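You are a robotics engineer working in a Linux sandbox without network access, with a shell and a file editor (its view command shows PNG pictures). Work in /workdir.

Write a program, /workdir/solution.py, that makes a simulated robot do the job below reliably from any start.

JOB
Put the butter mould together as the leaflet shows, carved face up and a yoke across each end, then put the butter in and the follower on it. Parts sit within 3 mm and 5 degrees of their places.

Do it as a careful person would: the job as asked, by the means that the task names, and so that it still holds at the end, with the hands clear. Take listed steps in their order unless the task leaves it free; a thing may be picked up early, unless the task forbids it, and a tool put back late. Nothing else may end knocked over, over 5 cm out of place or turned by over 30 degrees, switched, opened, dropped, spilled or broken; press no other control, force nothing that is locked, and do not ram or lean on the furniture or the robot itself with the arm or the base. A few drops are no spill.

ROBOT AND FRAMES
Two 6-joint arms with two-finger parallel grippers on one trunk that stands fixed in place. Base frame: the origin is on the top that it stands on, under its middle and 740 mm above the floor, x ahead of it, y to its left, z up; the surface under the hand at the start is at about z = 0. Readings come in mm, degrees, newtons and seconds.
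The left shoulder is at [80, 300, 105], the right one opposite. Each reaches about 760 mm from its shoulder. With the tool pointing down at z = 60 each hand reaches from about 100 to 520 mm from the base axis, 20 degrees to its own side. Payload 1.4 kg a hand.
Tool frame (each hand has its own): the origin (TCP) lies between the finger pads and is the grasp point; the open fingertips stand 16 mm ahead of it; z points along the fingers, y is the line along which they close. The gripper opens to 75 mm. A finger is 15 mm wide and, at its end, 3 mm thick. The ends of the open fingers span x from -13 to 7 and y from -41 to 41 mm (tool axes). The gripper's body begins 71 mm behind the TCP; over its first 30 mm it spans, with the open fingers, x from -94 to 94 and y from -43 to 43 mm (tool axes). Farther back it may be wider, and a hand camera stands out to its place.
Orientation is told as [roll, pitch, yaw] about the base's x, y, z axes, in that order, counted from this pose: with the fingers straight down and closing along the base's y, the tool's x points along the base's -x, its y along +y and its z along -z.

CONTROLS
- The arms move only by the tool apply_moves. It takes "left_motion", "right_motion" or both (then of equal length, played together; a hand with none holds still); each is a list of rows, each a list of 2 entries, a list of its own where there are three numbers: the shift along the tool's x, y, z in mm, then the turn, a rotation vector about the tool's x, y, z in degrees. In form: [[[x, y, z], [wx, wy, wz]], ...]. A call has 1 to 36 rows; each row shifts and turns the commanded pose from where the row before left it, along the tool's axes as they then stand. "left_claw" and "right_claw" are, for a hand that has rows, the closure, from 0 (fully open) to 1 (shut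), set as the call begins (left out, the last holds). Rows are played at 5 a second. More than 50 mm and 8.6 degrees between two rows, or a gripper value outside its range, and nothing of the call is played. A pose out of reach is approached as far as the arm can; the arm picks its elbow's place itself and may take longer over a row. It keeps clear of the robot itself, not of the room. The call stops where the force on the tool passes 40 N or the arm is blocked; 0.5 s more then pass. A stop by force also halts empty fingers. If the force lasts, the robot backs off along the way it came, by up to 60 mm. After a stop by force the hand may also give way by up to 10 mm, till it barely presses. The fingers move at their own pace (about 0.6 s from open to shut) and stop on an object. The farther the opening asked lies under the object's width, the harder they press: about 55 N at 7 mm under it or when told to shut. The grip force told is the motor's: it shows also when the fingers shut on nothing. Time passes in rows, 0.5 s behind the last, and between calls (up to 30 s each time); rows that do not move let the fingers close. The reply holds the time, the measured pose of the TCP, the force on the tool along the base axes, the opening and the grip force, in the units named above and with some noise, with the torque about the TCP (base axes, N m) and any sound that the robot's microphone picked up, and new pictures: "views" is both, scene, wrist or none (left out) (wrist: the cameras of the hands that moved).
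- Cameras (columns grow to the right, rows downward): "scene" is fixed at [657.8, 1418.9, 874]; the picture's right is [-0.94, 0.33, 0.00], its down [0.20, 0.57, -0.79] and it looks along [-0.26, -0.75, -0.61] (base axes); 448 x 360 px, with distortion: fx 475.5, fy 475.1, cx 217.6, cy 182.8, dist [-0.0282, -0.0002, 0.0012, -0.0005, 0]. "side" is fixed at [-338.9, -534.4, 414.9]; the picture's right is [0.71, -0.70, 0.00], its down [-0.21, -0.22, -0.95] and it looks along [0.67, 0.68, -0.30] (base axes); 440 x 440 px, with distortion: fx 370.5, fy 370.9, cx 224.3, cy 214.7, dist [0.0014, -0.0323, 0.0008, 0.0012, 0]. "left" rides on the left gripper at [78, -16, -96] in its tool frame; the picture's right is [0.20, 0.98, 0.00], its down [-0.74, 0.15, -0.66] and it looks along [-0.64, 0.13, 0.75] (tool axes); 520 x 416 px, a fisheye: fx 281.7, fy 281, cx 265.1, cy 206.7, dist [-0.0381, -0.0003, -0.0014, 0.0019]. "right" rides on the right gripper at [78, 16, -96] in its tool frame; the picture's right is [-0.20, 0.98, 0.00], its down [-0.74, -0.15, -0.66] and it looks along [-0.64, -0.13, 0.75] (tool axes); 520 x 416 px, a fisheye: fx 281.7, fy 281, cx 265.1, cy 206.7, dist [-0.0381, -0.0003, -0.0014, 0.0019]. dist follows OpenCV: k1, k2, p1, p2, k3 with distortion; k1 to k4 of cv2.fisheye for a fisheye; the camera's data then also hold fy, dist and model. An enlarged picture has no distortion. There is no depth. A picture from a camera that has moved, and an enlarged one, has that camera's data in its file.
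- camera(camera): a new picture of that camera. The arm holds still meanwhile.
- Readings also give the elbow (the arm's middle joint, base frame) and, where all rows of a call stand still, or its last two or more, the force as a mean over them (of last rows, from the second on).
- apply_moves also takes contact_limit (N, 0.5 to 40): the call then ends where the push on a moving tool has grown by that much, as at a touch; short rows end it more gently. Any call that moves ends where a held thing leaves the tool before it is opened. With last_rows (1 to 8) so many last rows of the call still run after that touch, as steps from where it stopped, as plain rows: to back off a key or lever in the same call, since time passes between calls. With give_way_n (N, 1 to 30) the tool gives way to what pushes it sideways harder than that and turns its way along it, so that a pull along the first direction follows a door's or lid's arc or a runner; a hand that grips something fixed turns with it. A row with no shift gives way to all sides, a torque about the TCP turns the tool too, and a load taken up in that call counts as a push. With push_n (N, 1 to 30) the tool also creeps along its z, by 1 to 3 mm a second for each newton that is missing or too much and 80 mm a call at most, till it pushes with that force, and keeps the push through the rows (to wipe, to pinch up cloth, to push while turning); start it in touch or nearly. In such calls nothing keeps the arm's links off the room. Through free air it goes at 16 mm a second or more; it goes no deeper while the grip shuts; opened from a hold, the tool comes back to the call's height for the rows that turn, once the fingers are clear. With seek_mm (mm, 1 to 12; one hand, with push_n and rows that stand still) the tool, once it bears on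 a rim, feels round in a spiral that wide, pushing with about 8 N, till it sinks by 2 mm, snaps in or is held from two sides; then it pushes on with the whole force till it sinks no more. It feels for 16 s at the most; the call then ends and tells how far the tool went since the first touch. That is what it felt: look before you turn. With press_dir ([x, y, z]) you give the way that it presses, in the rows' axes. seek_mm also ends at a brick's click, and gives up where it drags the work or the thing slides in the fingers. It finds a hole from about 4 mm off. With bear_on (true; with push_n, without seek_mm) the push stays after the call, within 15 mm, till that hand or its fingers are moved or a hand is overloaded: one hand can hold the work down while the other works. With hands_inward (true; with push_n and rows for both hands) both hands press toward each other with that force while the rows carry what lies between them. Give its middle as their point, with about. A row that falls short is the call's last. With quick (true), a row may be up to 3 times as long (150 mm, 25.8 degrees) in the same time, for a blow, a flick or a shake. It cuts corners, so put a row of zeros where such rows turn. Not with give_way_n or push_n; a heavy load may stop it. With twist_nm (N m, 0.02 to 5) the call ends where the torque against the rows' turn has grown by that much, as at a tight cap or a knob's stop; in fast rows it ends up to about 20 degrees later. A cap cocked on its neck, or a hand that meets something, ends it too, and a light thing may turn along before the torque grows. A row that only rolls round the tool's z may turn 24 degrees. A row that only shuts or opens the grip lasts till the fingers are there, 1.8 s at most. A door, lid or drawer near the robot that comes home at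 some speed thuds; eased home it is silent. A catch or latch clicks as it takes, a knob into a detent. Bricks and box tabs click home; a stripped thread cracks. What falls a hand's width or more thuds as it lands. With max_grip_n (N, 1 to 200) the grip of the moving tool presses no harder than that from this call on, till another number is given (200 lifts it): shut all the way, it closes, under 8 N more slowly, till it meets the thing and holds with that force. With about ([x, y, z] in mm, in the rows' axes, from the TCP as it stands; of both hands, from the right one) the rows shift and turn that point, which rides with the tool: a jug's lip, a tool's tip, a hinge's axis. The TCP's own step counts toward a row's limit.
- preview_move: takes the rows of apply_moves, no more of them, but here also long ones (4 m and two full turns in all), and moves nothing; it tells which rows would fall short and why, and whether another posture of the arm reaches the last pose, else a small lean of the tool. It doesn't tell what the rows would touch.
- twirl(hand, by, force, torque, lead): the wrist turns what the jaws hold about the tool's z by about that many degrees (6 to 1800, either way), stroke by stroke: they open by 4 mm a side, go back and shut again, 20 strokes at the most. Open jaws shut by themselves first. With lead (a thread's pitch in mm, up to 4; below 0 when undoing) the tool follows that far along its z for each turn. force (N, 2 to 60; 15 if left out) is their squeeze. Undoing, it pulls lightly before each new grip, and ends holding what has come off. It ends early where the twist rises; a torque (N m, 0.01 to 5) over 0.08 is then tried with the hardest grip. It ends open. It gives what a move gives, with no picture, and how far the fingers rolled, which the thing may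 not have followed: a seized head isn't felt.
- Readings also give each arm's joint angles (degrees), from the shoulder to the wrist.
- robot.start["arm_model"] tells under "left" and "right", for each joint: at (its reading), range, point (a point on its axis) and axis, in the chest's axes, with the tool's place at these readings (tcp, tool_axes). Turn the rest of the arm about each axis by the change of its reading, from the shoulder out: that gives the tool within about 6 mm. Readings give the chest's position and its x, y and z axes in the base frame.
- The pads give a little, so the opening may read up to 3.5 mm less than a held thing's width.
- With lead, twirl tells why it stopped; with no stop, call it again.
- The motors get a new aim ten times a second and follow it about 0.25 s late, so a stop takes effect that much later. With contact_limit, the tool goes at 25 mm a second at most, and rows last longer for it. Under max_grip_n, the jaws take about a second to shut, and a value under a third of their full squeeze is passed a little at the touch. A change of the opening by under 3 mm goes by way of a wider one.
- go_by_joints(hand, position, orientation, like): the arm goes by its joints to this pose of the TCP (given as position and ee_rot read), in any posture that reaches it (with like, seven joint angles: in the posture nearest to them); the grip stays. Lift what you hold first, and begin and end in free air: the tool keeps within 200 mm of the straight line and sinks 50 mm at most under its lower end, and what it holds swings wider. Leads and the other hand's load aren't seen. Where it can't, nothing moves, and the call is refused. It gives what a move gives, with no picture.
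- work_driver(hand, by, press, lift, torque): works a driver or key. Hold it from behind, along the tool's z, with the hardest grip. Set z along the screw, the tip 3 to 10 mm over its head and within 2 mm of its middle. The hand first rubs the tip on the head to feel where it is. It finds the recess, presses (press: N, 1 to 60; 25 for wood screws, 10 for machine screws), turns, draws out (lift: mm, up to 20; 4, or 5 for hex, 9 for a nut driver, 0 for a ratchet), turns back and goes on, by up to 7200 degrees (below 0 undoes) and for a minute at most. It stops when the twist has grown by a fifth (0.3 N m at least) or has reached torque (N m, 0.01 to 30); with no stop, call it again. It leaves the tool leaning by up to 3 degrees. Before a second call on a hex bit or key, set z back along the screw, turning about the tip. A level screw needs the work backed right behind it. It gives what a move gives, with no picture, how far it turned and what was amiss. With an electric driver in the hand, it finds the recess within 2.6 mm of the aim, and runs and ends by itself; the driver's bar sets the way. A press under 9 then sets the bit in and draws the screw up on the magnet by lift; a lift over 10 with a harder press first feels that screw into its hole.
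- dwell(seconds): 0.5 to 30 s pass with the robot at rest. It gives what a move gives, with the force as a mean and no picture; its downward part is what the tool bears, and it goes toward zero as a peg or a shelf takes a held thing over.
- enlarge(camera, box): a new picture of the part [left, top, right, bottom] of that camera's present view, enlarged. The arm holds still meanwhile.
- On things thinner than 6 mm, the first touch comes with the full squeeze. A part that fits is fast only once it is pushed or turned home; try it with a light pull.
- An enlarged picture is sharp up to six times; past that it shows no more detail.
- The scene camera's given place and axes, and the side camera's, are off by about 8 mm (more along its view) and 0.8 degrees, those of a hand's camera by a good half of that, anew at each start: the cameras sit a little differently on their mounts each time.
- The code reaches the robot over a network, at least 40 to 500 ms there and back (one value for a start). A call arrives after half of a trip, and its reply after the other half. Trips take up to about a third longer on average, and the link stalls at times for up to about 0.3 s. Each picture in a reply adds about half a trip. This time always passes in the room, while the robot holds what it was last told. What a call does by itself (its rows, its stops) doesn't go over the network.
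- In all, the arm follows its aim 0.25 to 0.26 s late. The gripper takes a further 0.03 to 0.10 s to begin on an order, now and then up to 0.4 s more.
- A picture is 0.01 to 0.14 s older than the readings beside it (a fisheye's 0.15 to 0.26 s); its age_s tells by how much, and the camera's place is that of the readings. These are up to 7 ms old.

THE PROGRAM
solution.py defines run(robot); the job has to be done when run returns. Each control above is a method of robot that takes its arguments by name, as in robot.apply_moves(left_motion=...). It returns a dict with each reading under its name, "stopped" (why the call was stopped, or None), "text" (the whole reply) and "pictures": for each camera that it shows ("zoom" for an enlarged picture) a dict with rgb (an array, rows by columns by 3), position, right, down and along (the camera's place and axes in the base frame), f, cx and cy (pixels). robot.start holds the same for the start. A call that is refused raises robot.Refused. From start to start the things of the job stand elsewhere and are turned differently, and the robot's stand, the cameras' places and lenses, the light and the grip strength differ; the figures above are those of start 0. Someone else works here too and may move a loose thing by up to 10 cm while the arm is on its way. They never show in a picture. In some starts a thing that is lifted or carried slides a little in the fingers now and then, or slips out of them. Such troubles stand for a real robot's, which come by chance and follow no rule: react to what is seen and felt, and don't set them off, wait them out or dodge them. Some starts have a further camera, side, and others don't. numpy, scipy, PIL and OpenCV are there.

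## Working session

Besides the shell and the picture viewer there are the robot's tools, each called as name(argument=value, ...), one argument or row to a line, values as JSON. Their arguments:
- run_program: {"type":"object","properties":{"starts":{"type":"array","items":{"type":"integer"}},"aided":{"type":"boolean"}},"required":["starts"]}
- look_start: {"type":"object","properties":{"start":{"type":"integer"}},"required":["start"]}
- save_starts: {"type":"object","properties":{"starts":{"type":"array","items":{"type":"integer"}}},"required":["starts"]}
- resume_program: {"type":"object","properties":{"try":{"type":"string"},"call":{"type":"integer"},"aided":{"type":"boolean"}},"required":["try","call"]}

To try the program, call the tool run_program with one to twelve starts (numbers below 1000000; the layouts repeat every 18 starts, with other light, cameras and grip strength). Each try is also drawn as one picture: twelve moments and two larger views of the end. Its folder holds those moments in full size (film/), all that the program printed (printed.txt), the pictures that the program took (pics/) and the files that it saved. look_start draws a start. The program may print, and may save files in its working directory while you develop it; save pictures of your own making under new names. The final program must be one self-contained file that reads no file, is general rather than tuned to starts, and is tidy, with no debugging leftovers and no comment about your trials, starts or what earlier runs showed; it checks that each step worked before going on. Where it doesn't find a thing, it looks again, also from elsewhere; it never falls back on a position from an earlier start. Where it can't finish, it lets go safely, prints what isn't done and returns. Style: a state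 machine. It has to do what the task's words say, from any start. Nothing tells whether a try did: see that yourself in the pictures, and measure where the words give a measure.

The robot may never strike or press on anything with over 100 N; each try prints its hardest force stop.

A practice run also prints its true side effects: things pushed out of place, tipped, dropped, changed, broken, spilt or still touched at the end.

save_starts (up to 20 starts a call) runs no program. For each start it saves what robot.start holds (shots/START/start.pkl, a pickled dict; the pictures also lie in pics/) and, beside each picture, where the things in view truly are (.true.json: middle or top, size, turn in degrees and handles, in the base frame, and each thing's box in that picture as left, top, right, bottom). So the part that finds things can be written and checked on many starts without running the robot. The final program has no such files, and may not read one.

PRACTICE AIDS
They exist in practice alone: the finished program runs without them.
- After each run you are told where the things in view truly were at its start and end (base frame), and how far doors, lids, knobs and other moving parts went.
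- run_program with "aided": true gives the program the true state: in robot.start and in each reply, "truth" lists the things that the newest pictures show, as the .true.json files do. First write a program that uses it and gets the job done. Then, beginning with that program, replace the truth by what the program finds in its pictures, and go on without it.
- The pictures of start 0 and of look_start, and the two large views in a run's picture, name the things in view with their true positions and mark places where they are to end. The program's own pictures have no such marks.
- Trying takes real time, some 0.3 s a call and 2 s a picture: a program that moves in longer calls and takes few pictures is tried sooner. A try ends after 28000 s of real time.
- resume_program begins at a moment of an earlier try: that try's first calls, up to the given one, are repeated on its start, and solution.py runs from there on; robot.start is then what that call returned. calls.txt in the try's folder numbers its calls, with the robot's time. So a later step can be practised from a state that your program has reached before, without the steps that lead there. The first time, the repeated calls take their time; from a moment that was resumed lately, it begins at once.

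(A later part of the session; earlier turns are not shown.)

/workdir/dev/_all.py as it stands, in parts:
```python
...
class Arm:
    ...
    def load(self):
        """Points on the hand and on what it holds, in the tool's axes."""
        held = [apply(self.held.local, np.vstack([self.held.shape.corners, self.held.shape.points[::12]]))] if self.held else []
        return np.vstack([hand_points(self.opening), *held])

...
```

```bash
cd /workdir; cat dev/build.py dev/watch.py dev/trace.py dev/drops.py; cat dev/mock2.py | head -150; cat /tmp/ed.py
```

```text
import glob,sys
def source(dev=None):
    s=''.join(open(f).read() for f in sorted(glob.glob('/workdir/src/*.py')))
    if dev:
        s=s.replace('\ndef run(robot):','\ndef _run(robot):')+open('/workdir/dev/watch.py').read()+''.join(open(f'/workdir/dev/{d}').read() for d in dev.split('+'))
    return s
if __name__=='__main__':
    s=source(sys.argv[1] if len(sys.argv)>1 else None); compile(s,'solution','exec'); open('/workdir/solution.py','w').write(s); print(len(s.splitlines()),'lines')

# ---- development only: watchdog and call log
def _guard(robot, body, limit):
    import threading, ctypes, pickle, time, traceback
    tid = threading.get_ident()
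    def fire():
        ctypes.pythonapi.PyThreadState_SetAsyncExc(ctypes.c_ulong(tid), ctypes.py_object(KeyboardInterrupt))
    timers = [threading.Timer(limit + 5 * k, fire) for k in range(4)]
    for t in timers:
        t.daemon = True
        t.start()
    log = [('start', {}, robot.start)]
    class Spy:
        start = robot.start
        Refused = robot.Refused
        def __getattr__(self, name):
            def f(**k):
                r = getattr(robot, name)(**k)
                log.append((name, k, r))
                return r
            return f
    t0 = time.time(); c0 = time.process_time()
    try:
        body(Spy())
    except KeyboardInterrupt:
        print('WATCHDOG'); traceback.print_exc()
    finally:
        for t in timers:
            t.cancel()
        pickle.dump(log, open('log.pkl', 'wb'))
        print('real %.0f s cpu %.0f s calls %d pics %d' % (time.time() - t0, time.process_time() - c0, len(log), sum(len(l[2].get('pictures') or {}) for l in log)))

import os as _os
np.set_printoptions(precision=1,suppress=True,linewidth=200)
_LOG=open('trace.txt','w'); _ST={'calls':0,'t':0,'pic':0}
def _say(*a): print('[%d %.0fs]'%(_ST['calls'],_ST['t']),*a,file=_LOG,flush=True)
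def _tw(T): return to_twist(T)/[1,1,1,DEG,DEG,DEG]
def _wrap(cls,name,after):
    f=getattr(cls,name)
    def g(self,*a,**k):
        r=f(self,*a,**k); after(self,r,*a,**k); return r
    setattr(cls,name,g)
for _s in State:
    if _s is not State.DONE:
        def _mk(n):
            f=getattr(Job,n)
            def g(self):
                _say('==',n.upper(),self.plan.part.kind.name if self.plan and n not in('choose','search') else '')
                try: r=f(self)
                except Exception as e: _say('!!',type(e).__name__,str(e)[:300]); raise
                if n=='choose' and self.plan: p=self.plan; _say('plan',p.part.kind.name,p.arm.hand,'x %.0f lean %.0f seat %s cost %.1f'%(apply(p.grip,[0,0,PAD])[0],180-tilt_of(p.grip),p.seat,p.cost),p.part.pose()[:3,3],*(['RIGHTING',apply(p.grip,[0,0,PAD]),p.width,p.opening] if p.righting else []))
                if n=='offer' and self.onward: p=self.onward; _say('meet',p.goal[:3,3],apply(p.grip,[0,0,PAD]),'lean %.0f cost %.1f'%(180-tilt_of(p.grip),p.cost),self.arm.joints,p.arm.solve(p.goal@p.grip)[0])
                return r
            setattr(Job,n,g)
        _mk(_s.name.lower())
_fits=[]
_si=Job.sits
def _sits(self,part):
    e=min((_tw(inverse(self.scene.base.pose()@g)@part.pose()) for _,g in self.planner.seats_for(part.kind)),key=np.linalg.norm); r=_si(self,part); _say('sits',part.kind.name,e,r); return r
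Job.sits=_sits
_SETS=[]; _ff=Scene.find_fallen
def _find(self,part):
    import pickle
    _SETS.append(dict(kind=part.kind.name,place=part.local[:3,3].copy(),call=_ST['calls'],truth=_ST['r'].get('truth'),solids=[(t.kind.name,t.pose()) for t in self.things if self.known(t)],
        snaps=[(np.uint8(p.image+.5),p.lens.focal,p.lens.centre,p.lens.bend,np.uint8(np.minimum(p.clear,255)),c) for p,c in self.snapshots[-5:]],limit=self.table.limit.copy(),n=len(self.snapshots)))
    pickle.dump(_SETS,open('fallen.pkl','wb')); r=_ff(self,part)
    _say('  FALLEN',part.kind.name,r,len(self.snapshots),*([apply(part.pose(),part.shape.middle),'up',part.pose()[2,:3]] if r else [])); return r
Scene.find_fallen=_find
_wrap(Picture,'fit',lambda s,r,sh,e,*a,**k:_fits.append((r,e)))
_tr=Scene.track; _DUMP=[]
_wrap(Belief,'surprise',lambda s,r,*a:_ST.setdefault('s',r))
def _track(self,pic,arm,thing):
    _fits.clear(); _ST.pop('s',0); r=_tr(self,pic,arm,thing); su=_ST.get('s',0)
    if r is False or su>3.5 or thing.parent or (r and thing is self.base and arm.held):
        _say('  track',thing.kind.name,r,'s%.1f'%su,*['q%.2f %s'%(f.quality,_tw(inverse(e)@f.pose)) for f,e in _fits if f])
    return r
Scene.track=_track
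_wrap(Scene,'study',lambda self,r,arm,*a:_DUMP.append((_ST['calls'],arm.hand,'',0,[(t.kind.name,inverse(arm.camera.pose())@t.pose()) for t in self.things if self.known(t)])))
_wrap(Scene,'detect',lambda s,r,p,a,t,o,*x,**k:r and _say('  found',t.kind.name,t.pose()[:3,3],'%.0f tilt %.0f'%(yaw_of(t.pose()),tilt_of(t.pose()))))
_fi=Fitting.__init__
def _finit(self,*a): _fi(self,*a); _ST['fit']=self
Fitting.__init__=_finit
def _moved(tag):
    def f(self,r,T,*a,**k):
        T=T[-1] if isinstance(T,list) else T; F=_ST.get('fit'); e=self.tool.pose()@inverse(T)
        if self.held and F and F.plan.part is self.held and np.linalg.norm((F.seat()-self.held.pose())[:2,3])<20:
            want=inverse(F.seat())@T@self.held.local; got=inverse(F.seat())@self.held.pose()
            L=F.leads; c=np.array([F.corner[0]*L[0].half,F.corner[1]*L[1].half,L[1].level]); sg=np.array([*F.corner,1]); sr=np.array([-F.corner[1],F.corner[0],1])
            _say('  ',tag,'want',(apply(want,c)-c)*sg,'got',(apply(got,c)-c)*sg,_tw(got)[3:]*sr,'F',np.array(_ST['r'][self.hand+'_contact_force'])@F.seat()[:3,:3]*sg)
        else: _say('  ',tag,'err',self.tool.pose()[:3,3]-T[:3,3],_tw(e)[3:],'w %.1f'%self.opening)
    return f
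_wrap(Arm,'glide',_moved('glide')); _wrap(Arm,'settle',_moved('settle'))
_wrap(Arm,'grip',lambda s,r,*a,**k:_say('   grip',a,'w %.1f'%s.opening,'N',_ST['r'][s.hand+'_grip_force']))
def _body(robot):
    class Count:
        start=robot.start; Refused=robot.Refused
        def __getattr__(s,n):
            def f(**k):
                r=getattr(robot,n)(**k); _ST['calls']+=1
                if 't' in r: _ST['t']=r['t']; _ST['r']=r
                if r.get('stopped'): _say('  STOPPED',r['stopped'])
                for key in r:
                    if 'sound' in key or 'heard' in key: _say('  SOUND',r[key])
                return r
            return f
    try: _run(Count())
    finally:
        import pickle; pickle.dump(_DUMP,open('dump.pkl','wb'))
def run(robot):
    _guard(robot,_body,3600)

# ---- lets parts go on purpose
_carry=Job.carry; _seen=set(); _R=None; CHANCE=.45
def _dropping(self):
    global _R
    arm,part,scene=self.plan.arm,self.plan.part,self.scene
    if _R is None: _R=np.random.default_rng(int(self.robot.start['pictures']['left']['rgb'].sum()))
    if part in _seen or self.plan.seat is None: return _carry(self)
    _seen.add(part)
    if _R.random()>CHANCE: return _carry(self)
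    self.use(arm)
    way=self.planner.way(arm,self.planner.aloft(arm,arm.solve(Fitting(scene,self.plan).waiting())[0],arm.load()),arm.load())
    poses=arm.steps([arm.kinematics.solve(arm.command)[0],*way],40); k=min(len(poses)-1,int(_R.integers(2,6) if _R.random()<.45 else _R.integers(3,len(poses)+3)))
    arm.play(poses[:k]); _say('DROP',part.kind.name,part.pose()[:3,3]); arm.play(poses[k:k+3],opening=min(75,part.kind.width+12))
    raise Setback('let go on purpose')
Job.carry=_dropping
"""kinematic mock with faked vision: checks the logic only"""
from lib import *
import build,os
os.chdir('/tmp'); M={}; exec(compile(build.source('trace.py'),'solution','exec'),M)
def go(s):
    st=pickle.load(open(f'/workdir/shots/{s}/start.pkl','rb')); TS=true_scene(s); job=[]
    def study(self,arm,*focus):
        job[:]=[self]; self.n=getattr(self,'n',0)+1; self.table.limit=TS.table.limit; self.table.votes[:]=1
        if self.n>3:
            for t,u in zip(self.things,TS.things):
                if t.lost and t.local is None: self.belief.place(t,None,u.local,spread(1,1)); t.lost=False
        arm.landmarks+=1; return self.things
    M['Scene'].study=study; M['Scene'].find_fallen=lambda *a:False; M['Scene'].track=lambda *a,**k:True; M['Arm'].picture=lambda s:None; M['Arm'].may_stand_at=fake_oracle
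    class R:
        Refused=RuntimeError; start=st; cmd={h:tool_reading(st,h) for h in HANDS}; w={h:75 for h in HANDS}; t=0; K={h:Kinematics(st,h) for h in HANDS}; pics=0; low=99
        def __getattr__(s,n):
            def f(**k):
                r=dict(st,stopped=None,text='every row is in reach',pictures={})
                for i,h in enumerate(HANDS):
                    if n=='apply_moves' and h+'_motion' in k:
                        assert 0<len(k[h+'_motion'])<=36; R.t+=len(k[h+'_motion'])/5+.8; R.pics+=k['views']=='wrist'
                        arm=job[0].arms[i]
                        if h+'_claw' in k:
                            s.w[h]=75*(1-k[h+'_claw'])
                            if s.w[h]==0: s.w[h]=min((t for t in job[0].things if t.kind.width),key=lambda t:np.linalg.norm(apply(t.pose(),(0,0,t.kind.holds[0][1]))-s.cmd[h][:3,3])).kind.width-1
                        for a,b in k[h+'_motion']:
                            assert np.linalg.norm(a)<50 and np.linalg.norm(b)<8.6,(a,b)
                            s.cmd[h]=s.cmd[h]@from_twist(np.r_[a,np.array(b)*DEG]); room=s.K[h].solve(s.cmd[h])[1]
                            if room<0: print('  room',room.round(1),M['_ST']['calls'])
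                            g=gap_to(job[0].solids(without=[t for t in job[0].things if job[0].known(t) and np.linalg.norm(t.pose()[:2,3]-s.cmd[h][:2,3])<55 and t.kind.width]),apply(s.cmd[h],hand_points(s.w[h])))
                            if g<-1.5: P=apply(s.cmd[h],hand_points(s.w[h])); print('  gap',round(g,1),M['_ST']['calls'],[(t.kind.name,hand_points(s.w[h])[t.shape.distance(apply(inverse(t.pose()),P)).argmin()]) for t in job[0].things if gap_to([(t.shape,t.pose())],P)==g])
                    T=s.cmd[h]; r[h+'_position']=T[:3,3]; r[h+'_ee_rot']=Rotation.from_matrix(T[:3,:3]@DOWN).as_euler('xyz',degrees=True); r[h+'_grip_width']=s.w[h]; r['t']=R.t
                return r
            return f
    M['_ST']['calls']=0; M['run'](R()); print(s,'sim time %.0f'%R.t,'pics',R.pics)
for s in sys.argv[1:]: go(int(s))
def sub(f,a,b):
    f='/workdir/'+f; s=open(f).read(); assert s.count(a)==1,(f,a,s.count(a)); open(f,'w').write(s.replace(a,b))
def between(f,a,b,new):
    f='/workdir/'+f; s=open(f).read(); i=s.index(a); j=s.index(b,i) if b else len(s); open(f,'w').write(s[:i]+new+s[j:])
```

```bash
cd /workdir; python3 dev/build.py trace.py+drops.py; cat dev/show.py; cat dev/lib.py | head -60
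```

```text
2133 lines
"""show.py run call[,call...] [overlay] [x0 y0 x1 y1]: pictures of a traced run with the believed things drawn in"""
from lib import *
KINDS={k.name:k for k in (BASE,PRINT,SIDE,END,YOKE,BUTTER,FOLLOWER,SIDE_HOLDER,END_HOLDER)}
def load(run):
    d=glob.glob(f'/workdir/runs/{run}*')[-1]
    return pickle.load(open(d+'/log.pkl','rb')),pickle.load(open(d+'/dump.pkl','rb'))
def shot(log,c):
    p=log[c][2]['pictures']; h='left' if 'left' in p else 'right'; return h,p[h]
def draw(log,dump,c,over=True,scale=1.5):
    h,s=shot(log,c); L=Lens(log[0][2]['pictures'][h]); pic=Picture(s['rgb'],L,L.clear_view([]))
    e=[x for x in dump if x[0]==c]
    return overlay(pic,s['rgb'],[(KINDS[n].shape,T) for n,T in e[-1][4]] if e and over else [],scale)
if __name__=='__main__':
    log,dump=load(sys.argv[1]); mode=sys.argv[3] if len(sys.argv)>3 else '1'; b=list(map(int,sys.argv[4:8])) or [0,0,520,416]
    sc=min(780/(b[2]-b[0]),624/(b[3]-b[1])); ims=[]
    for c in map(int,sys.argv[2].split(',')):
        for m in mode: ims.append(draw(log,dump,c,m=='1',sc)[int(b[1]*sc):int(b[3]*sc),int(b[0]*sc):int(b[2]*sc)])
    tile(ims,'/tmp/show.png',min(2,len(ims)))
import os
for v in('OMP_NUM_THREADS','OPENBLAS_NUM_THREADS'): os.environ[v]='1'
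import sys,pickle,time,glob,json
sys.path.insert(0,'/workdir/dev')
import build
open('/workdir/dev/_all.py','w').write(build.source())
from _all import *
cv2.setNumThreads(1)
np.set_printoptions(precision=2,suppress=True,linewidth=190)
def tile(ims,out,cols=2):
    h=max(i.shape[0] for i in ims); w=max(i.shape[1] for i in ims); rows=-(-len(ims)//cols)
    W=np.zeros((rows*h,cols*w,3),np.uint8)
    for k,i in enumerate(ims): W[k//cols*h:k//cols*h+i.shape[0],k%cols*w:k%cols*w+i.shape[1]]=i
    cv2.imwrite(out,W[...,::-1])
def overlay(pic,rgb,items,scale=1.5,gain=1.3):
    im=cv2.resize(np.clip(rgb*gain,0,255).astype(np.uint8),None,fx=scale,fy=scale,interpolation=cv2.INTER_CUBIC)
    for k,(sh,T) in enumerate(items):
        for p in pic.creases_in_view(sh,T,[x for j,x in enumerate(items) if j!=k],3000)[0]:
            x,y=((p+0.5)*scale-0.5).round().astype(int); im[y,x]=(0,255,0)
    return im
def tw(T): return to_twist(T)/[1,1,1,DEG,DEG,DEG]
def truth(s):
    th={}
    for f in glob.glob(f'/workdir/shots/{s%18}/pics/*.true.json'):
        for t in json.load(open(f))['things']: th[(t['name'],tuple(t['centre']))]=t
    return list(th.values())
NAMES={'mould base':(BASE,0),'carved print block':(PRINT,0),'dark yoke':(YOKE,90),'block of cold butter':(BUTTER,0),'follower with a knob':(FOLLOWER,0),'side board holder':(SIDE_HOLDER,0),'end board holder':(END_HOLDER,90)}
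def true_poses(s):
    return [(NAMES[t['name']][0],flat(*t['centre'][:2],max(0,t['centre'][2]-18) if 'butter' in t['name'] else 0,t['yaw']+NAMES[t['name']][1])) for t in truth(s) if t['name'] in NAMES]
class Stub:
    Refused=RuntimeError
    def __init__(s,st): s.start=st
def true_scene(s):
    S=Scene(Stub(pickle.load(open(f'/workdir/shots/{s%18}/start.pkl','rb')))); left=true_poses(s)
    for t in S.things:
        if t.parent is None:
            k=next(i for i,(kk,G) in enumerate(left) if kk is t.kind); S.belief.place(t,None,left.pop(k)[1],spread(.5,.3)); t.lost=False
    S.table.limit=np.full(len(Tabletop.YS),645.)
    S.table.votes[:]=1
    for t in truth(s):
        if t['name']=='leaflet':
            T=flat(*t['centre'][:2],0,t['yaw']); P=apply(T,[(u,-t['size'][1]/2,0) for u in(-t['size'][0]/2,t['size'][0]/2)]); P=P[np.argsort(P[:,1])]
            m=(Tabletop.YS>P[0,1]-30)&(Tabletop.YS<P[1,1]+30); S.table.limit[m]=np.interp(Tabletop.YS[m],P[:,1],P[:,0])-8
    return S
ASKED=[0]
_real=np.vstack([surface_points(Shape.of(box((-94,9),(-25,25),(-101,-68)),box((-70,-15),(-40,40),(-240,-68))),12),surface_points(CAMERA_CASE,18)])
def fake_oracle(arm,T):
    ASKED[0]+=1; P=apply(T,np.vstack([_real,finger_points(75)]))
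    return gap_to_post(arm.kinematics.foot+5*Z,56,P)>0 and gap_to_post(np.array([20,0,30]),55,P)>0 and gap_to_post(np.array([0,0,500]),30,P)>0
```

run_program(
  starts=[206,207,208,209],
  aided=true,
)

```text
start 206: the program ran to its end; ended at 753 s after 76 calls; force stops 0; side effects: none; picture: runs/013_start206/film.png
truly, at the start (base frame, mm): mould base middle [282.0, 4.0, 11.0], turned -74.0 degrees; carved print block middle [156.0, 183.0, 10.0], turned -179.0 degrees; side board middle [372.0, 260.0, 42.0], turned -90.0 degrees; end board middle [257.0, -244.0, 44.0], turned -77.0 degrees; dark yoke middle [446.0, -188.0, 16.0], turned -16.0 degrees; side board middle [308.0, 260.0, 42.0], turned 90.0 degrees; end board middle [243.0, -185.0, 44.0], turned -77.0 degrees; dark yoke middle [435.0, -28.0, 16.0], turned 26.0 degrees; block of cold butter middle [379.0, -265.0, 18.0], turned 84.0 degrees; follower with a knob middle [463.0, 229.0, 21.0], turned 12.0 degrees; side board holder middle [340.0, 260.0, 11.0], turned -90.0 degrees; marble slab middle [265.0, -345.0, 5.0], turned -90.0 degrees; end board holder middle [250.0, -215.0, 11.0], turned -77.0 degrees; leaflet middle [599.0, -36.0, 133.0], turned -91.0 degrees; chives jar middle [683.0, -535.0, 55.0], turned -102.0 degrees
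truly, at the end (base frame, mm): mould base middle [282.0, 4.0, 11.0], turned -74.0 degrees; carved print block middle [282.0, 5.0, 25.0], turned -75.0 degrees; side board middle [372.0, 260.0, 42.0], turned -90.0 degrees; end board middle [257.0, -244.0, 44.0], turned -77.0 degrees; dark yoke middle [446.0, -188.0, 16.0], turned -16.0 degrees; side board middle [308.0, 260.0, 42.0], turned 90.0 degrees; end board middle [243.0, -185.0, 44.0], turned -77.0 degrees; dark yoke middle [435.0, -28.0, 16.0], turned 26.0 degrees; block of cold butter middle [379.0, -265.0, 18.0], turned 84.0 degrees; follower with a knob middle [463.0, 229.0, 21.0], turned 12.0 degrees; marble slab middle [265.0, -345.0, 5.0], turned -90.0 degrees; side board holder middle [340.0, 260.0, 11.0], turned -90.0 degrees; end board holder middle [250.0, -215.0, 11.0], turned -77.0 degrees
carry: let go on purpose
insert: the left arm was stopped: stopped in row 6 (left hand): the held thing left the tool; the commanded pose is now the measured one
Not in place: side board, side board, end board, end board, print block, follower, butter, yoke, yoke
real 1129 s cpu 508 s calls 77 pics 60

start 207: the program ran to its end; ended at 565 s after 138 calls; force stops 0; side effects: none; picture: runs/013_start207/film.png
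truly, at the start (base frame, mm): mould base middle [341.0, -61.0, 11.0], turned 149.0 degrees; carved print block middle [119.0, -116.0, 10.0], turned 85.0 degrees; side board middle [449.0, 237.0, 42.0], turned -80.0 degrees; end board middle [237.0, -277.0, 44.0], turned -90.0 degrees; dark yoke middle [403.0, -303.0, 16.0], turned 64.0 degrees; side board middle [386.0, 226.0, 42.0], turned 100.0 degrees; end board middle [237.0, -217.0, 44.0], turned -90.0 degrees; dark yoke middle [334.0, -233.0, 16.0], turned -90.0 degrees; block of cold butter middle [238.0, -461.0, 24.0], turned -123.0 degrees; follower with a knob middle [53.0, 120.0, 21.0], turned -83.0 degrees; side board holder middle [418.0, 231.0, 11.0], turned -80.0 degrees; end board holder middle [237.0, -247.0, 11.0], turned -90.0 degrees; marble slab middle [201.0, -396.0, 5.0], turned -77.0 degrees; leaflet middle [622.0, 73.0, 133.0], turned -83.0 degrees; chives jar middle [683.0, -585.0, 55.0], turned -102.0 degrees
truly, at the end (base frame, mm): mould base middle [343.0, -58.0, 11.0], turned 149.0 degrees; carved print block middle [344.0, -58.0, 25.0], turned 149.0 degrees; side board middle [426.0, 230.0, 28.0], turned -80.0 degrees; end board middle [237.0, -277.0, 44.0], turned -90.0 degrees; dark yoke middle [403.0, -303.0, 16.0], turned 64.0 degrees; side board middle [327.0, -85.0, 45.0], turned 149.0 degrees; end board middle [237.0, -217.0, 44.0], turned -90.0 degrees; dark yoke middle [334.0, -233.0, 16.0], turned -90.0 degrees; block of cold butter middle [238.0, -461.0, 24.0], turned -123.0 degrees; follower with a knob middle [53.0, 120.0, 21.0], turned -83.0 degrees; marble slab middle [201.0, -396.0, 5.0], turned -77.0 degrees; end board holder middle [237.0, -247.0, 11.0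], turned -90.0 degrees
carry: let go on purpose
choose: there is no way to take the side board to its place
choose: there is no way to take the side board to its place
choose: there is no way to take the side board to its place
choose: there is no way to take the side board to its place
choose: there is no way to take the side board to its place
choose: there is no way to take the side board to its place
choose: there is no way to take the side board to its place
choose: there is no way to take the side board to its place
choose: there is no way to take the side board to its place
choose: there is no way to take the side board to its place
choose: there is no way to take the side board to its place
choose: there is no way to take the side board to its place
choose: there is no way to take the side board to its place
choose: there is no way to take the side board to its place
Not in place: side board, end board, end board, follower, butter, yoke, yoke
real 834 s cpu 294 s calls 139 pics 54

start 208: the program ran to its end; ended at 416 s after 102 calls; force stops 0; side effects: none; picture: runs/013_start208/film.png
truly, at the start (base frame, mm): mould base middle [298.0, 138.0, 11.0], turned -90.0 degrees; carved print block middle [263.0, 332.0, 10.0], turned -9.0 degrees; side board middle [447.0, 356.0, 42.0], turned -96.0 degrees; end board middle [265.0, -87.0, 44.0], turned -84.0 degrees; dark yoke middle [478.0, -125.0, 16.0], turned 48.0 degrees; side board middle [383.0, 363.0, 42.0], turned 84.0 degrees; end board middle [259.0, -27.0, 44.0], turned -84.0 degrees; dark yoke middle [448.0, 5.0, 16.0], turned 95.0 degrees; block of cold butter middle [208.0, -254.0, 18.0], turned 117.0 degrees; follower with a knob middle [328.0, 608.0, 21.0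], turned 154.0 degrees; side board holder middle [415.0, 360.0, 11.0], turned -96.0 degrees; marble slab middle [315.0, -195.0, 5.0], turned -90.0 degrees; end board holder middle [262.0, -57.0, 11.0], turned -84.0 degrees; leaflet middle [655.0, 80.0, 133.0], turned -90.0 degrees; chives jar middle [733.0, -385.0, 55.0], turned -102.0 degrees; dairy salt jar middle [745.0, -485.0, 55.0], turned -82.0 degrees
truly, at the end (base frame, mm): mould base middle [298.0, 139.0, 11.0], turned -90.0 degrees; carved print block middle [298.0, 139.0, 25.0], turned -90.0 degrees; side board middle [394.0, 190.0, 18.0], turned -86.0 degrees; end board middle [265.0, -87.0, 44.0], turned -84.0 degrees; dark yoke middle [478.0, -125.0, 16.0], turned 48.0 degrees; side board middle [342.0, 372.0, 19.0], turned 83.0 degrees; end board middle [259.0, -27.0, 44.0], turned -84.0 degrees; dark yoke middle [448.0, 5.0, 16.0], turned 95.0 degrees; block of cold butter middle [208.0, -254.0, 18.0], turned 117.0 degrees; follower with a knob middle [328.0, 608.0, 21.0], turned 154.0 degrees; side board holder middle [416.0, 359.0, 11.0], turned -97.0 degrees
carry: let go on purpose
carry: let go on purpose
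choose: there is no way to take the side board to its place
choose: there is no way to take the side board to its place
choose: there is no way to take the side board to its place
choose: there is no way to take the side board to its place
choose: there is no way to take the side board to its place
choose: there is no way to take the side board to its place
choose: there is no way to take the side board to its place
choose: there is no way to take the side board to its place
choose: there is no way to take the side board to its place
choose: there is no way to take the side board to its place
choose: there is no way to take the side board to its place
choose: there is no way to take the side board to its place
Not in place: side board, side board, end board, end board, follower, butter, yoke, yoke
real 615 s cpu 204 s calls 103 pics 45

start 209: the program ran to its end; ended at 1793 s after 284 calls; force stops 0; side effects: none; picture: runs/013_start209/film.png
truly, at the start (base frame, mm): mould base middle [167.0, 42.0, 11.0], turned -73.0 degrees; carved print block middle [467.0, -105.0, 10.0], turned -78.0 degrees; side board middle [386.0, 190.0, 42.0], turned -75.0 degrees; end board middle [332.0, -221.0, 44.0], turned -118.0 degrees; dark yoke middle [399.0, -385.0, 16.0], turned 148.0 degrees; side board middle [324.0, 174.0, 42.0], turned 105.0 degrees; end board middle [360.0, -169.0, 44.0], turned -118.0 degrees; dark yoke middle [268.0, -277.0, 16.0], turned -170.0 degrees; block of cold butter middle [136.0, -465.0, 25.0], turned -152.0 degrees; follower with a knob middle [507.0, 255.0, 21.0], turned -69.0 degrees; end board holder middle [346.0, -195.0, 11.0], turned -118.0 degrees; side board holder middle [355.0, 182.0, 11.0], turned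 -75.0 degrees; marble slab middle [214.0, -406.0, 5.0], turned -81.0 degrees; leaflet middle [682.0, -151.0, 133.0], turned -86.0 degrees; chives jar middle [733.0, -585.0, 55.0], turned -102.0 degrees
truly, at the end (base frame, mm): mould base middle [167.0, 42.0, 11.0], turned -73.0 degrees; carved print block middle [168.0, 42.0, 25.0], turned 107.0 degrees; side board middle [363.0, 186.0, 28.0], turned -75.0 degrees; end board middle [332.0, -221.0, 44.0], turned -118.0 degrees; dark yoke middle [399.0, -385.0, 16.0], turned 148.0 degrees; side board middle [138.0, 33.0, 45.0], turned 107.0 degrees; end board middle [360.0, -169.0, 44.0], turned -118.0 degrees; dark yoke middle [268.0, -277.0, 16.0], turned -170.0 degrees; block of cold butter middle [136.0, -465.0, 25.0], turned -152.0 degrees; follower with a knob middle [507.0, 255.0, 21.0], turned -69.0 degrees; marble slab middle [214.0, -406.0, 5.0], turned -81.0 degrees
carry: let go on purpose
insert: the side board did not go in
insert: the side board did not go in
choose: there is no way to take the side board to its place
choose: there is no way to take the side board to its place
choose: there is no way to take the side board to its place
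choose: there is no way to take the side board to its place
choose: there is no way to take the side board to its place
choose: there is no way to take the side board to its place
choose: there is no way to take the side board to its place
choose: there is no way to take the side board to its place
choose: there is no way to take the side board to its place
choose: there is no way to take the side board to its place
choose: there is no way to take the side board to its place
choose: there is no way to take the side board to its place
choose: there is no way to take the side board to its place
choose: there is no way to take the side board to its place
Not in place: side board, end board, end board, follower, butter, yoke, yoke
real 2824 s cpu 1088 s calls 285 pics 140
```

```bash
cd /workdir; grep -v "glide\|track" runs/013_start206/trace.txt | cut -c1-200 | tail -70; grep -v "glide\|track" runs/013_start207/trace.txt | cut -c1-170 | sed -n '/DROP/,$p' | head -30
```

```text
[39 210s]   FALLEN print block False 6
[39 210s] == SEARCH 
[40 229s]   FALLEN print block False 7
[40 229s] == SEARCH 
[41 246s]   FALLEN print block False 8
[41 246s] == SEARCH 
[42 264s]   FALLEN print block False 9
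[42 264s] == SEARCH 
[43 290s]   FALLEN print block False 10
[43 290s] == SEARCH 
[43 290s] == CHOOSE 
[43 290s] == SEARCH 
[44 315s] == SEARCH 
[45 321s] == SEARCH 
[46 327s]   FALLEN print block False 3
[46 327s] == SEARCH 
[47 345s]   FALLEN print block False 4
[47 345s] == SEARCH 
[48 361s]   FALLEN print block False 5
[48 361s] == SEARCH 
[49 382s]   FALLEN print block False 6
[49 382s] == SEARCH 
[50 400s]   FALLEN print block False 7
[50 400s] == SEARCH 
[52 423s]   FALLEN print block False 8
[52 423s] == SEARCH 
[53 440s]   FALLEN print block False 9
[53 440s] == SEARCH 
[54 456s]   FALLEN print block False 10
[54 456s] == SEARCH 
[54 456s] == CHOOSE 
[54 456s] == SEARCH 
[55 476s] == SEARCH 
[56 479s] == SEARCH 
[57 483s]   FALLEN print block False 3
[57 483s] == SEARCH 
[58 496s]   FALLEN print block False 4
[58 496s] == SEARCH 
[59 512s]   FALLEN print block False 5
[59 512s] == SEARCH 
[60 530s]   FALLEN print block False 6
[60 530s] == SEARCH 
[61 549s]   FALLEN print block False 7
[61 549s] == SEARCH 
[62 565s]   FALLEN print block False 8
[62 565s] == SEARCH 
[64 588s]   FALLEN print block False 9
[64 588s] == SEARCH 
[65 608s]   FALLEN print block False 10
[65 608s] == SEARCH 
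[65 608s] == CHOOSE 
[65 608s] == SEARCH 
[66 623s] == SEARCH 
[67 626s] == SEARCH 
[68 630s]   FALLEN print block False 3
[68 630s] == SEARCH 
[69 642s]   FALLEN print block False 4
[69 642s] == SEARCH 
[70 662s]   FALLEN print block False 5
[70 662s] == SEARCH 
[71 679s]   FALLEN print block False 6
[71 679s] == SEARCH 
[72 695s]   FALLEN print block False 7
[72 695s] == SEARCH 
[73 711s]   FALLEN print block False 8
[73 711s] == SEARCH 
[75 735s]   FALLEN print block True 9 [232.5 718.7  42.3] up [ 0.1  0.9 -0.4]
[75 735s] == SEARCH 
[75 735s] == CHOOSE 
[75 735s] == FINISH 
[48 105s] DROP side board [462.  236.1  87.3]
[49 106s] == RECOVER side board
[50 108s]    grip (44.3,) w 44.3 N 0.0
[51 108s] == SEARCH 
[52 112s] == SEARCH 
[53 116s] == SEARCH 
[54 119s]   FALLEN side board False 3
[54 119s] == SEARCH 
[55 137s]   FALLEN side board False 4
[55 137s] == SEARCH 
[56 159s]   FALLEN side board False 5
[56 159s] == SEARCH 
[57 183s]   FALLEN side board False 6
[57 183s] == SEARCH 
[58 208s]   FALLEN side board False 7
[58 208s] == SEARCH 
[59 232s]   FALLEN side board False 8
[59 232s] == SEARCH 
[60 255s]   FALLEN side board False 9
[60 255s] == SEARCH 
[61 284s]   FALLEN side board False 10
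[61 284s] == SEARCH 
[61 284s] == CHOOSE 
[61 284s] == SEARCH 
[62 307s] == SEARCH 
[63 312s] == SEARCH 
[64 316s]   FALLEN side board False 3
[64 316s] == SEARCH 
[65 335s]   FALLEN side board False 4
[65 335s] == SEARCH 
```

View /workdir/runs/013_start206/film.png

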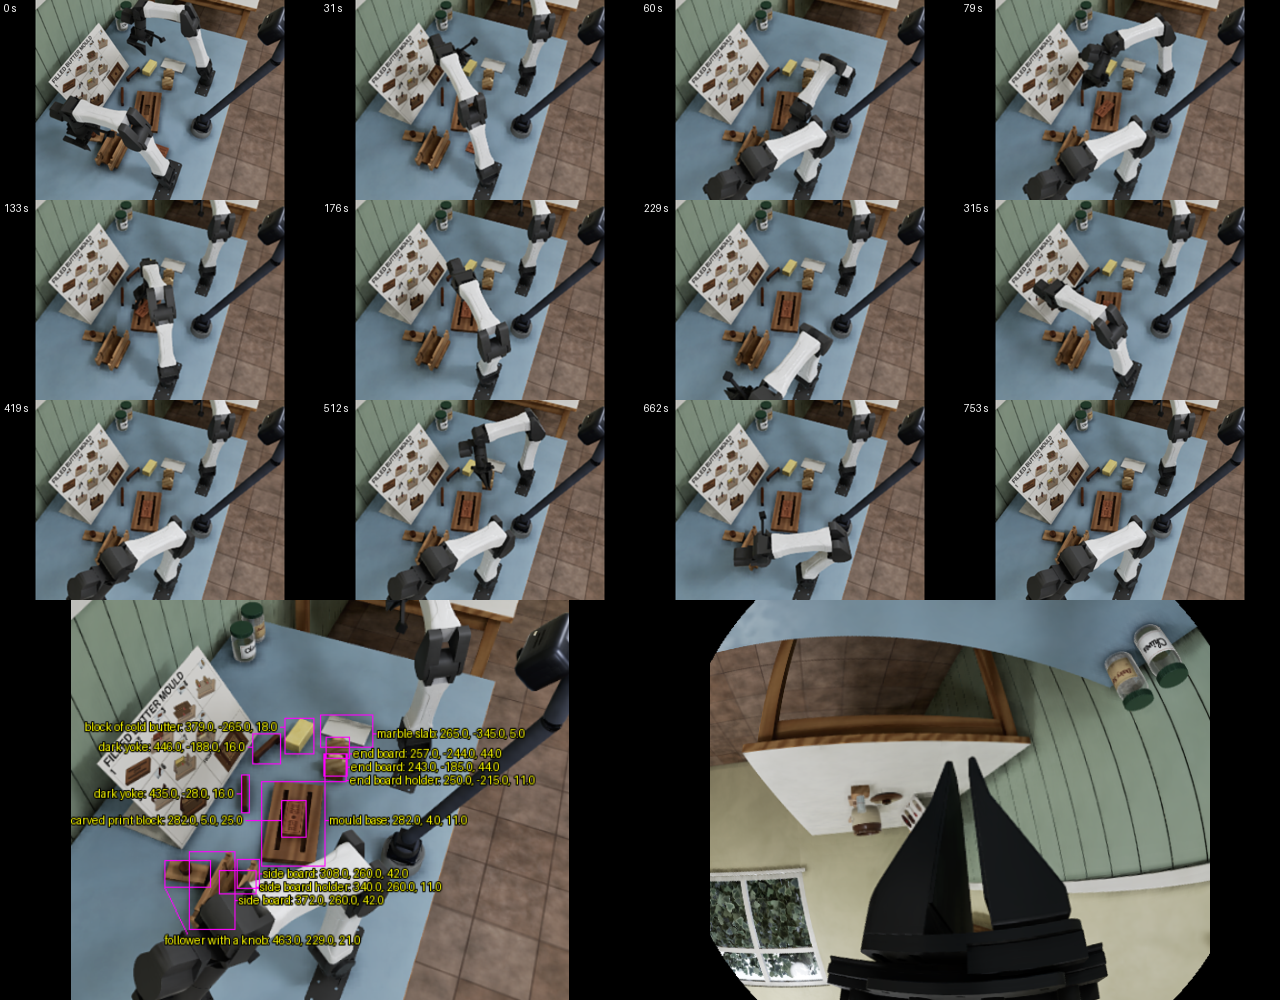

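```bash
cd /workdir; sed -n '/DROP/,/FALLEN print block False 5/p' runs/013_start206/trace.txt | cut -c1-210 | head -75; for s in 207 208 209; do echo; echo == $s; grep "DROP\|FALLEN.*True\|plan \|STOPPED\|meet" runs/013_start$s/trace.txt | cut -c1-190; grep -c "FALLEN.*False" runs/013_start$s/trace.txt; done; for r in runs/01[0-3]*; do grep -H -B3 "held thing left" $r/trace.txt | grep -v "!!" | cut -c6-170 | tail -2 ; done
```

```text
[15 66s] DROP print block [281.8   8.9 115.4]
[16 67s] == RECOVER print block
[17 68s]    grip (75,) w 74.6 N 0.2
[18 69s] == SEARCH 
[19 72s]   track side board None s0.0
[19 72s]   track side board None s0.0
[19 72s]   track end board True s4.0 q0.58 [-4.   0.9  0.8  0.5 -0.3  0.8] q0.72 [ 0.6  1.6  0.3  3.4 -1.3  3.7]
[19 72s]   track end board True s1.0 q0.76 [ 0.1  0.8 -0.3  0.5  0.8  0.1] q0.75 [-0.3  0.9  0.8  0.8  1.8 -0.1]
[19 72s] == SEARCH 
[20 75s]   track side board None s0.0
[20 75s]   track side board None s0.0
[20 75s]   track end board None s0.0
[20 75s]   track end board None s0.0
[20 75s] == SEARCH 
[21 79s]   track side board True s0.5 q0.85 [-0.1 -0.3 -0.6 -0.3 -0.3 -0.1]
[21 79s]   track side board True s0.9 q0.81 [ 0.1  0.4 -1.1 -0.2  0.7  0.1]
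[21 79s]   track end board None s0.0
[21 79s]   track end board None s0.0
[21 79s]   FALLEN print block False 3
[21 79s] == SEARCH 
[22 100s]   track side board True s0.7 q0.84 [-0.2  0.8 -0.7 -0.1 -0.4 -0.1]
[22 100s]   track side board True s0.6 q0.86 [ 0.  -0.3 -0.5  0.2  0.4 -0.2]
[22 100s]   track end board True s1.6 q0.85 [-1.3 -1.5  3.7 -1.5  1.2 -2.2]
[22 100s]   track end board True s0.6 q0.86 [-0.3  0.1  0.1  0.  -0.2 -0.3]
[22 100s]   FALLEN print block True 4 [291.2  10.5  30.8] up [ 0. -0.  1.]
[22 100s] == SEARCH 
[22 100s] == CHOOSE 
[22 100s] sits print block [  3.7 -10.8   5.4  -0.2  -0.3 -31. ] False
[22 100s] plan print block left x 0 lean 0 seat 0 cost 0.7 [291.2  10.6  21.3]
[22 100s] == CALIBRATE print block
[22 100s] == APPROACH print block
[24 130s] == GRIP print block
[26 137s]    settle err [ 0.   1.1 -1.2] [ 0.3 -0.  -0. ] w 75.0
[27 138s]    glide err [-1.   0.4 -0.5] [-0.  -0.1 -0.2] w 75.0
[28 140s]    grip (0, 200) w 47.6 N 57.5
[29 141s]    glide want [-13.2   3.1  29.5] got [-11.2   2.8  29.9] [ -0.4  -0.8 -30.9] F [ 0.3 -0.7 -2.1]
[29 141s] == CARRY print block
[30 144s]   track base True s0.5 q0.96 [ 0.  -0.6 -0.  -0.2  0.1 -0.1]
[30 144s]   track print block True s0.9 q0.91 [-0.6  0.   0.3 -0.3  0.  -0.1]
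[30 144s] == INSERT print block
[31 146s]   STOPPED stopped in row 6 (left hand): the held thing left the tool; the commanded pose is now the measured one
[31 146s] !! Setback the left arm was stopped: stopped in row 6 (left hand): the held thing left the tool; the commanded pose is now the measured one
[31 146s] == RECOVER print block
[32 148s]    grip (20.0,) w 20.0 N 0.1
[33 150s] == SEARCH 
[34 152s]   track side board True s0.5 q0.92 [ 0.3  0.8 -1.   0.2 -0.2  0.1]
[34 152s]   track side board True s0.6 q0.88 [ 0.3 -0.4 -0.4 -0.3 -0.1  0. ]
[34 152s]   track end board None s0.0
[34 152s]   track end board None s0.0
[34 152s] == SEARCH 
[35 156s]   track side board None s0.0
[35 156s]   track side board True s0.4 q0.89 [-0.1  0.2 -0.4  0.2 -0.  -0.1]
[35 156s]   track end board None s0.0
[35 156s]   track end board True s0.3 q0.80 [-0.  -0.1  0.3 -0.1 -0.  -0. ]
[35 156s] == SEARCH 
[36 161s]   track side board True s0.4 q0.94 [-0.2 -0.3 -0.1 -0.   0.   0.1]
[36 161s]   track side board True s0.4 q0.78 [ 0.1  0.4 -0.   0.1 -0.1  0. ] q0.80 [ 0.1  0.5 -0.6  0.  -0.5  0. ]
[36 161s]   track end board None s0.0
[36 161s]   track end board None s0.0
[36 161s]   FALLEN print block False 3
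[36 161s] == SEARCH 
[37 176s]   track side board True s0.4 q0.82 [ 0.3  0.3 -0.2  0.2 -0.1  0. ]
[37 176s]   track side board True s0.3 q0.85 [-0.2 -0.1 -0.3 -0.1  0.1  0. ]
[37 176s]   track end board True s0.7 q0.74 [-0.3 -0.1 -1.4 -0.5  0.4 -0.6] q0.76 [-0.   0.4 -2.9 -2.4  0.  -2.7]
[37 176s]   track end board True s0.6 q0.86 [-0.  -0.4  0.3  0.   0.1 -0.1]
[37 176s]   FALLEN print block False 4
[37 176s] == SEARCH 
[38 193s]   track side board True s0.3 q0.87 [ 0.2  0.  -0.4  0.  -0.   0. ]
[38 193s]   track side board True s0.1 q0.90 [ 0.1 -0.  -0.  -0.   0.  -0. ]
[38 193s]   track end board None s0.0
[38 193s]   track end board None s0.0
[38 193s]   FALLEN print block False 5

== 207
[10 38s] plan print block right x 0 lean 0 seat 0 cost 1.2 [ 118.8 -118.2   -0. ]
[41 85s] plan side board left x 0 lean 14 seat 0 cost 0.4 [449.8 237.1   7.9]
[48 105s] DROP side board [462.  236.1  87.3]
[69 425s]   FALLEN side board True 8 [ 484.1 -975.5   15.8] up [-0.1 -1.  -0. ]
[69 425s] plan side board left x 0 lean 21 seat 1 cost 0.9 [387.6 225.5   8.1]
13

== 208
[14 77s] plan print block left x 0 lean 0 seat 0 cost 0.7 [263.6 333.6   0. ]
[39 125s] plan side board left x 0 lean 0 seat 0 cost 0.0 [383.5 364.9   8.1]
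[45 136s] DROP side board [396.1 365.2  85.9]
[52 170s]   FALLEN side board True 4 [342.8 373.1  20. ] up [-0.  -0.9 -0.4]
[52 170s] plan side board left x 0 lean 7 seat 1 cost 0.5 [448.3 359.3   7.9]
[58 202s] DROP side board [383.2 181.5 117.5]
[65 237s]   FALLEN side board True 4 [393.5 192.3  18.9] up [-0.   0.9  0.4]
2

== 209
[10 52s] plan print block right x 0 lean 0 seat 0 cost 0.9 [ 467.7 -106.5   -0. ]
[43 105s] plan side board left x 0 lean 0 seat 0 cost 0.0 [385.6 190.8   8. ]
[50 127s] DROP side board [398.1 186.3  89.2]
[70 365s]   FALLEN side board True 7 [ 591.6 -226.3   61.9] up [-0.2  0.5 -0.8]
[70 365s] plan side board right x -36 lean 90 seat None cost 39.4 [ 610.7 -226.1   89.4] RIGHTING [-36.    0.   33.5] 67 75
[82 524s]   FALLEN side board True 9 [ 568.3 -290.    86.4] up [-0.9  0.5 -0. ]
[82 524s] plan side board right x 0 lean 56 seat 1 cost 7.5 [ 565.4 -256.6   87.3]
[107 898s]   FALLEN side board True 10 [403.9 881.5  78.3] up [-0.5  0.8  0.4]
[107 898s] plan side board left x -36 lean 56 seat 0 cost 12.9 [379.6 898.9  63.3]
[108 919s] plan side board left x -36 lean 75 seat None cost 38.0 [380.2 899.9  66.9] RIGHTING [-36.   0.  48.] 12 38
[116 996s]   FALLEN side board True 6 [508.2 921.   28.2] up [ 0.1 -0.8  0.6]
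[116 996s] plan side board left x 36 lean 49 seat 1 cost 9.0 [502.4 948.    9.3]
[123 1086s]   FALLEN side board True 6 [519.7 906.5  47.3] up [-0.2 -0.8 -0.6]
[123 1086s] plan side board left x -72 lean 135 seat None cost 41.8 [529.6 881.6  67.4] RIGHTING [-72.   0.  48.] 12 38
[130 1170s]   FALLEN side board True 5 [411.1 894.8  61.2] up [ 0.4 -0.8  0.5]
[130 1170s] plan side board left x 36 lean 56 seat 1 cost 9.5 [389.3 914.1  44.7]
[131 1195s] plan side board left x 36 lean 75 seat None cost 38.6 [391.8 915.2  53.1] RIGHTING [36.  0. 12.] 12 38
[136 1227s]   FALLEN side board True 4 [426.2 885.8  66.5] up [-0.6 -0.8 -0.1]
[144 1227s] plan side board left x -20 lean 42 seat 0 cost 4.4 [459.6 883.9  68.2]
[151 1318s]   FALLEN side board True 5 [489.4 910.4  41.2] up [-0.2 -0.8 -0.6]
[151 1318s] plan side board left x -36 lean 135 seat None cost 40.9 [500.6 885.5  60.6] RIGHTING [-36.   0.  12.] 12 38
[156 1346s] plan side board left x 0 lean 0 seat 1 cost 0.1 [323.1 171.6   7.9]
[236 1544s]   FALLEN side board True 6 [470.5 937.8  33.9] up [-0.  -0.7 -0.7]
[242 1572s] plan side board left x -72 lean 135 seat None cost 50.1 [466.9 914.7  53.2] RIGHTING [-72.   0.  12.] 12 38
[250 1682s]   FALLEN side board True 7 [ 493.1 -953.8   40.4] up [-0.2 -1.  -0.1]
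51
011_start106/trace.txt:[15 46s]   STOPPED stopped in row 11 (left hand): the held thing left the tool; the commanded pose is now the measured one
011_start106/trace.txt-[15 46s]   SOUND thud
011_start109/trace.txt-[10 44s] == CARRY print block
011_start109/trace.txt:[11 46s]   STOPPED stopped in row 7 (left hand): the held thing left the tool; the commanded pose is now the measured one
011_start110/trace.txt-[284 638s] == CARRY follower
011_start110/trace.txt:[285 640s]   STOPPED stopped in row 7 (left hand): the held thing left the tool; the commanded pose is now the measured one
011_start111/trace.txt:[145 374s]   STOPPED stopped in row 11 (left hand): the held thing left the tool; the commanded pose is now the measured one
011_start111/trace.txt-[145 374s]   SOUND thud
012_start205/trace.txt-[16 70s] == CARRY print block
012_start205/trace.txt:[17 72s]   STOPPED stopped in row 3 (left hand): the held thing left the tool; the commanded pose is now the measured one
013_start206/trace.txt-[30 144s] == INSERT print block
013_start206/trace.txt:[31 146s]   STOPPED stopped in row 6 (left hand): the held thing left the tool; the commanded pose is now the measured one
```

```bash
cd /workdir; cat dev/fallen.py dev/dropshow.py dev/right1.py; python3 - <<'E'
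import pickle
S=pickle.load(open('runs/013_start208/fallen.pkl','rb'))
print(len(S),[ (s['kind'],s['call'],s['n']) for s in S])
print([t for t in S[-1]['truth'] if t['name']=='side board'][:2] if isinstance(S[-1]['truth'],list) else str(S[-1]['truth'])[:900])
E
```

```text
from dropshow import *
import _all
from multiprocessing import Pool
TN={'side board':'side board','end board':'end board','yoke':'dark yoke','butter':'block of cold butter','follower':'follower with a knob','print block':'carved print block'}
S=sets(); ARG=list(map(int,sys.argv[1:])); NV=int(os.environ.get('NV',4))
try: FOUND=pickle.load(open('/workdir/dev/found.pkl','rb'))
except Exception: FOUND={}
def views_of(i):
    s=S[i]; out=[]; before=[(KINDS[S[j]['kind']].shape,T) for j,T in FOUND.items() if j<i and S[j]['run']==s['run'] and T is not None]
    for v in s['views'][:NV]:
        L=Lens(s['start']['pictures'][v['hand']]); tool=inverse(v['mount'])
        pic=Picture(v['rgb'],L,L.clear_view([(sh,tool@T) for sh,T in [*finger_solids(v['opening']),(PALM,np.eye(4))]]))
        out.append(Clues(pic,v['camera'],[(KINDS[n].shape,T) for n,T in s['views'][0]['solids']]+before))
    return out
def go(i):
    s=S[i]; kind=KINDS[s['kind']]; sh=kind.shape; t0=time.process_time(); V=views_of(i)
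    G=_all.guess_poses; gs=[]; _all.guess_poses=lambda *a:gs.append(G(*a)) or gs[0]
    r=locate(kind,V,s['place']*(1,1,0),130,520,.7); t2=time.process_time(); v=V[0]
    tr=[t for v in s['views'] for t in v['truth'] if t['name']==TN[s['kind']]]
    _all.guess_poses=G
    if ARG: print(i,'guesses',[(int(min(np.linalg.norm(apply(T,sh.middle)-t['centre']) for t in tr)),*np.round([sum(v.rate(T[None],sh.creases,1)[0] for v in V),np.median([v.picture.colour(sh,v.view@T,v.solids)[1] for v in V])],2).tolist()) for T in gs[0]],[n for n,_ in s['views'][0]['solids']].count('side board holder'))
    if r:
        T,fits=r; t=min(tr,key=lambda t:np.linalg.norm(apply(T,sh.middle)-t['centre']))
        print(i,s['kind'],'%.0fs err %.0f tilt %.0f/%.0f'%(t2-t0,np.linalg.norm(apply(T,sh.middle)-t['centre']),tilt_of(T),t['tilt']),'q',*['%.2f'%f.quality if f else '-' for f in fits],flush=True)
        k=int(np.argmax([f.quality*len(V[j].picture.creases_in_view(sh,f.pose,[],4000)[0]) if f else 0 for j,f in enumerate(fits)])); v=V[k]
        im=crop(overlay(v.picture,s['views'][k]['rgb'],[(sh,fits[k].pose)],1,.8),v.lens.project(apply(fits[k].pose,sh.middle)),90,210)
    else: print(i,s['kind'],'none'); im=np.zeros((210,210,3),np.uint8)
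    cv2.putText(im,f"{i}",(3,14),0,.5,(255,255,0),1); return im,r and r[0]
if __name__=='__main__':
    I=ARG or range(len(S)); R=Pool(2).map(go,I,1); tile([r[0] for r in R],'/tmp/show.png',7)
    if os.environ.get('SAVE'): FOUND.update({i:r[1] for i,r in zip(I,R)}); pickle.dump(FOUND,open('/workdir/dev/found.pkl','wb'))
"""dropshow.py view index...: the pictures of dropped parts"""
from lib import *
KINDS={k.name:k for k in (BASE,PRINT,SIDE,END,YOKE,BUTTER,FOLLOWER,SIDE_HOLDER,END_HOLDER)}
def sets():
    out=[]
    for f in sorted(glob.glob('/workdir/runs/*/drops.pkl')):
        st,S=pickle.load(open(f,'rb'))
        for s in S: s['start']=st; s['run']=f.split('/')[-2]; out.append(s)
    return out
def crop(rgb,px,r,size):
    im=cv2.getRectSubPix(np.clip(rgb*1.3,0,255).astype(np.uint8),(2*r,2*r),tuple(map(float,px))); return cv2.resize(im,(size,size),interpolation=cv2.INTER_AREA)
if __name__=='__main__':
    S=sets(); ims=[]
    for i,s in enumerate(S):
        v=s['views'][0]; L=Lens(s['start']['pictures'][v['hand']])
        im=crop(v['rgb'],L.project(apply(inverse(v['camera']),s['place']*(1,1,0))),140,250); cv2.putText(im,f"{i} {s['kind']}",(3,14),0,.5,(255,255,0),1); ims.append(im)
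    tile(ims,'/tmp/show.png',6); print(len(S)); print([t for t in S[0]['views'][0]['truth'] if 'yoke' in t['name']][:1])
"""plans the righting of the parts in found.pkl"""
from dropshow import *
F=pickle.load(open('/workdir/dev/found.pkl','rb')); S=sets(); Arm.may_stand_at=fake_oracle
for i in map(int,sys.argv[1:]) if sys.argv[1:] else F:
    if F[i] is None: continue
    s=S[i]; sc=true_scene(int(s['run'][-3:])); P=Planner(sc); part=next(t for t in sc.things if t.kind.name==s['kind'])
    for t in sc.things:
        if t is not part and t.kind.seats and (t.kind is part.kind or LEAFLET_ORDER.index(t.kind)<LEAFLET_ORDER.index(part.kind)): t.lost=True
    T=F[i]; low=lowest(part.shape,T[None])[0]; T=raised(T,-low) if low<3 else T
    sc.belief.place(part,None,T,spread(1,1)); part.lost=False; part.fallen=True
    for a in sc.arms: a.linkage.readings=a.rest; a.linkage.nudge(0)
    t0=time.process_time(); p=P.choose([part]); t1=time.process_time(); out=''
    if p and p.righting:
        a=p.arm; a.linkage.readings=P.aloft(a,a.solve(T@p.grip)[0],hand_points(75)); a.linkage.nudge(0); a.opening=p.width; a.held=part; sc.belief.place(part,a.tool,inverse(p.grip),GRIPPED)
        h=P.handover(a,p.width); out='%s w%d/%d -> '%(apply(p.grip,[0,0,PAD]).round(),p.width,p.opening)+('%s lean %.0f cost %.1f at %s'%(apply(h.grip,[0,0,PAD]).round(),180-tilt_of(h.grip),h.cost,h.goal[:3,3].round()) if h else 'NONE')
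    print(i,s['kind'],'tilt %.0f'%tilt_of(T),'%.1f+%.1fs'%(t1-t0,time.process_time()-t1),p and '%s seat %s cost %.1f'%(p.arm.hand,p.seat,p.cost),out,flush=True)
4 [('side board', 51, 3), ('side board', 52, 4), ('side board', 64, 3), ('side board', 65, 4)]
[{'name': 'side board', 'centre': [394.0, 190.0, 18.0], 'size': [180.0, 12.0, 67.0], 'yaw': -86.0, 'tilt': 68, 'foot_top_z': [0.0, 36.0]}, {'name': 'side board', 'centre': [342.0, 372.0, 19.0], 'size': [180.0, 12.0, 67.0], 'yaw': 83.0, 'tilt': 113, 'foot_top_z': [0.0, 37.0]}]
```

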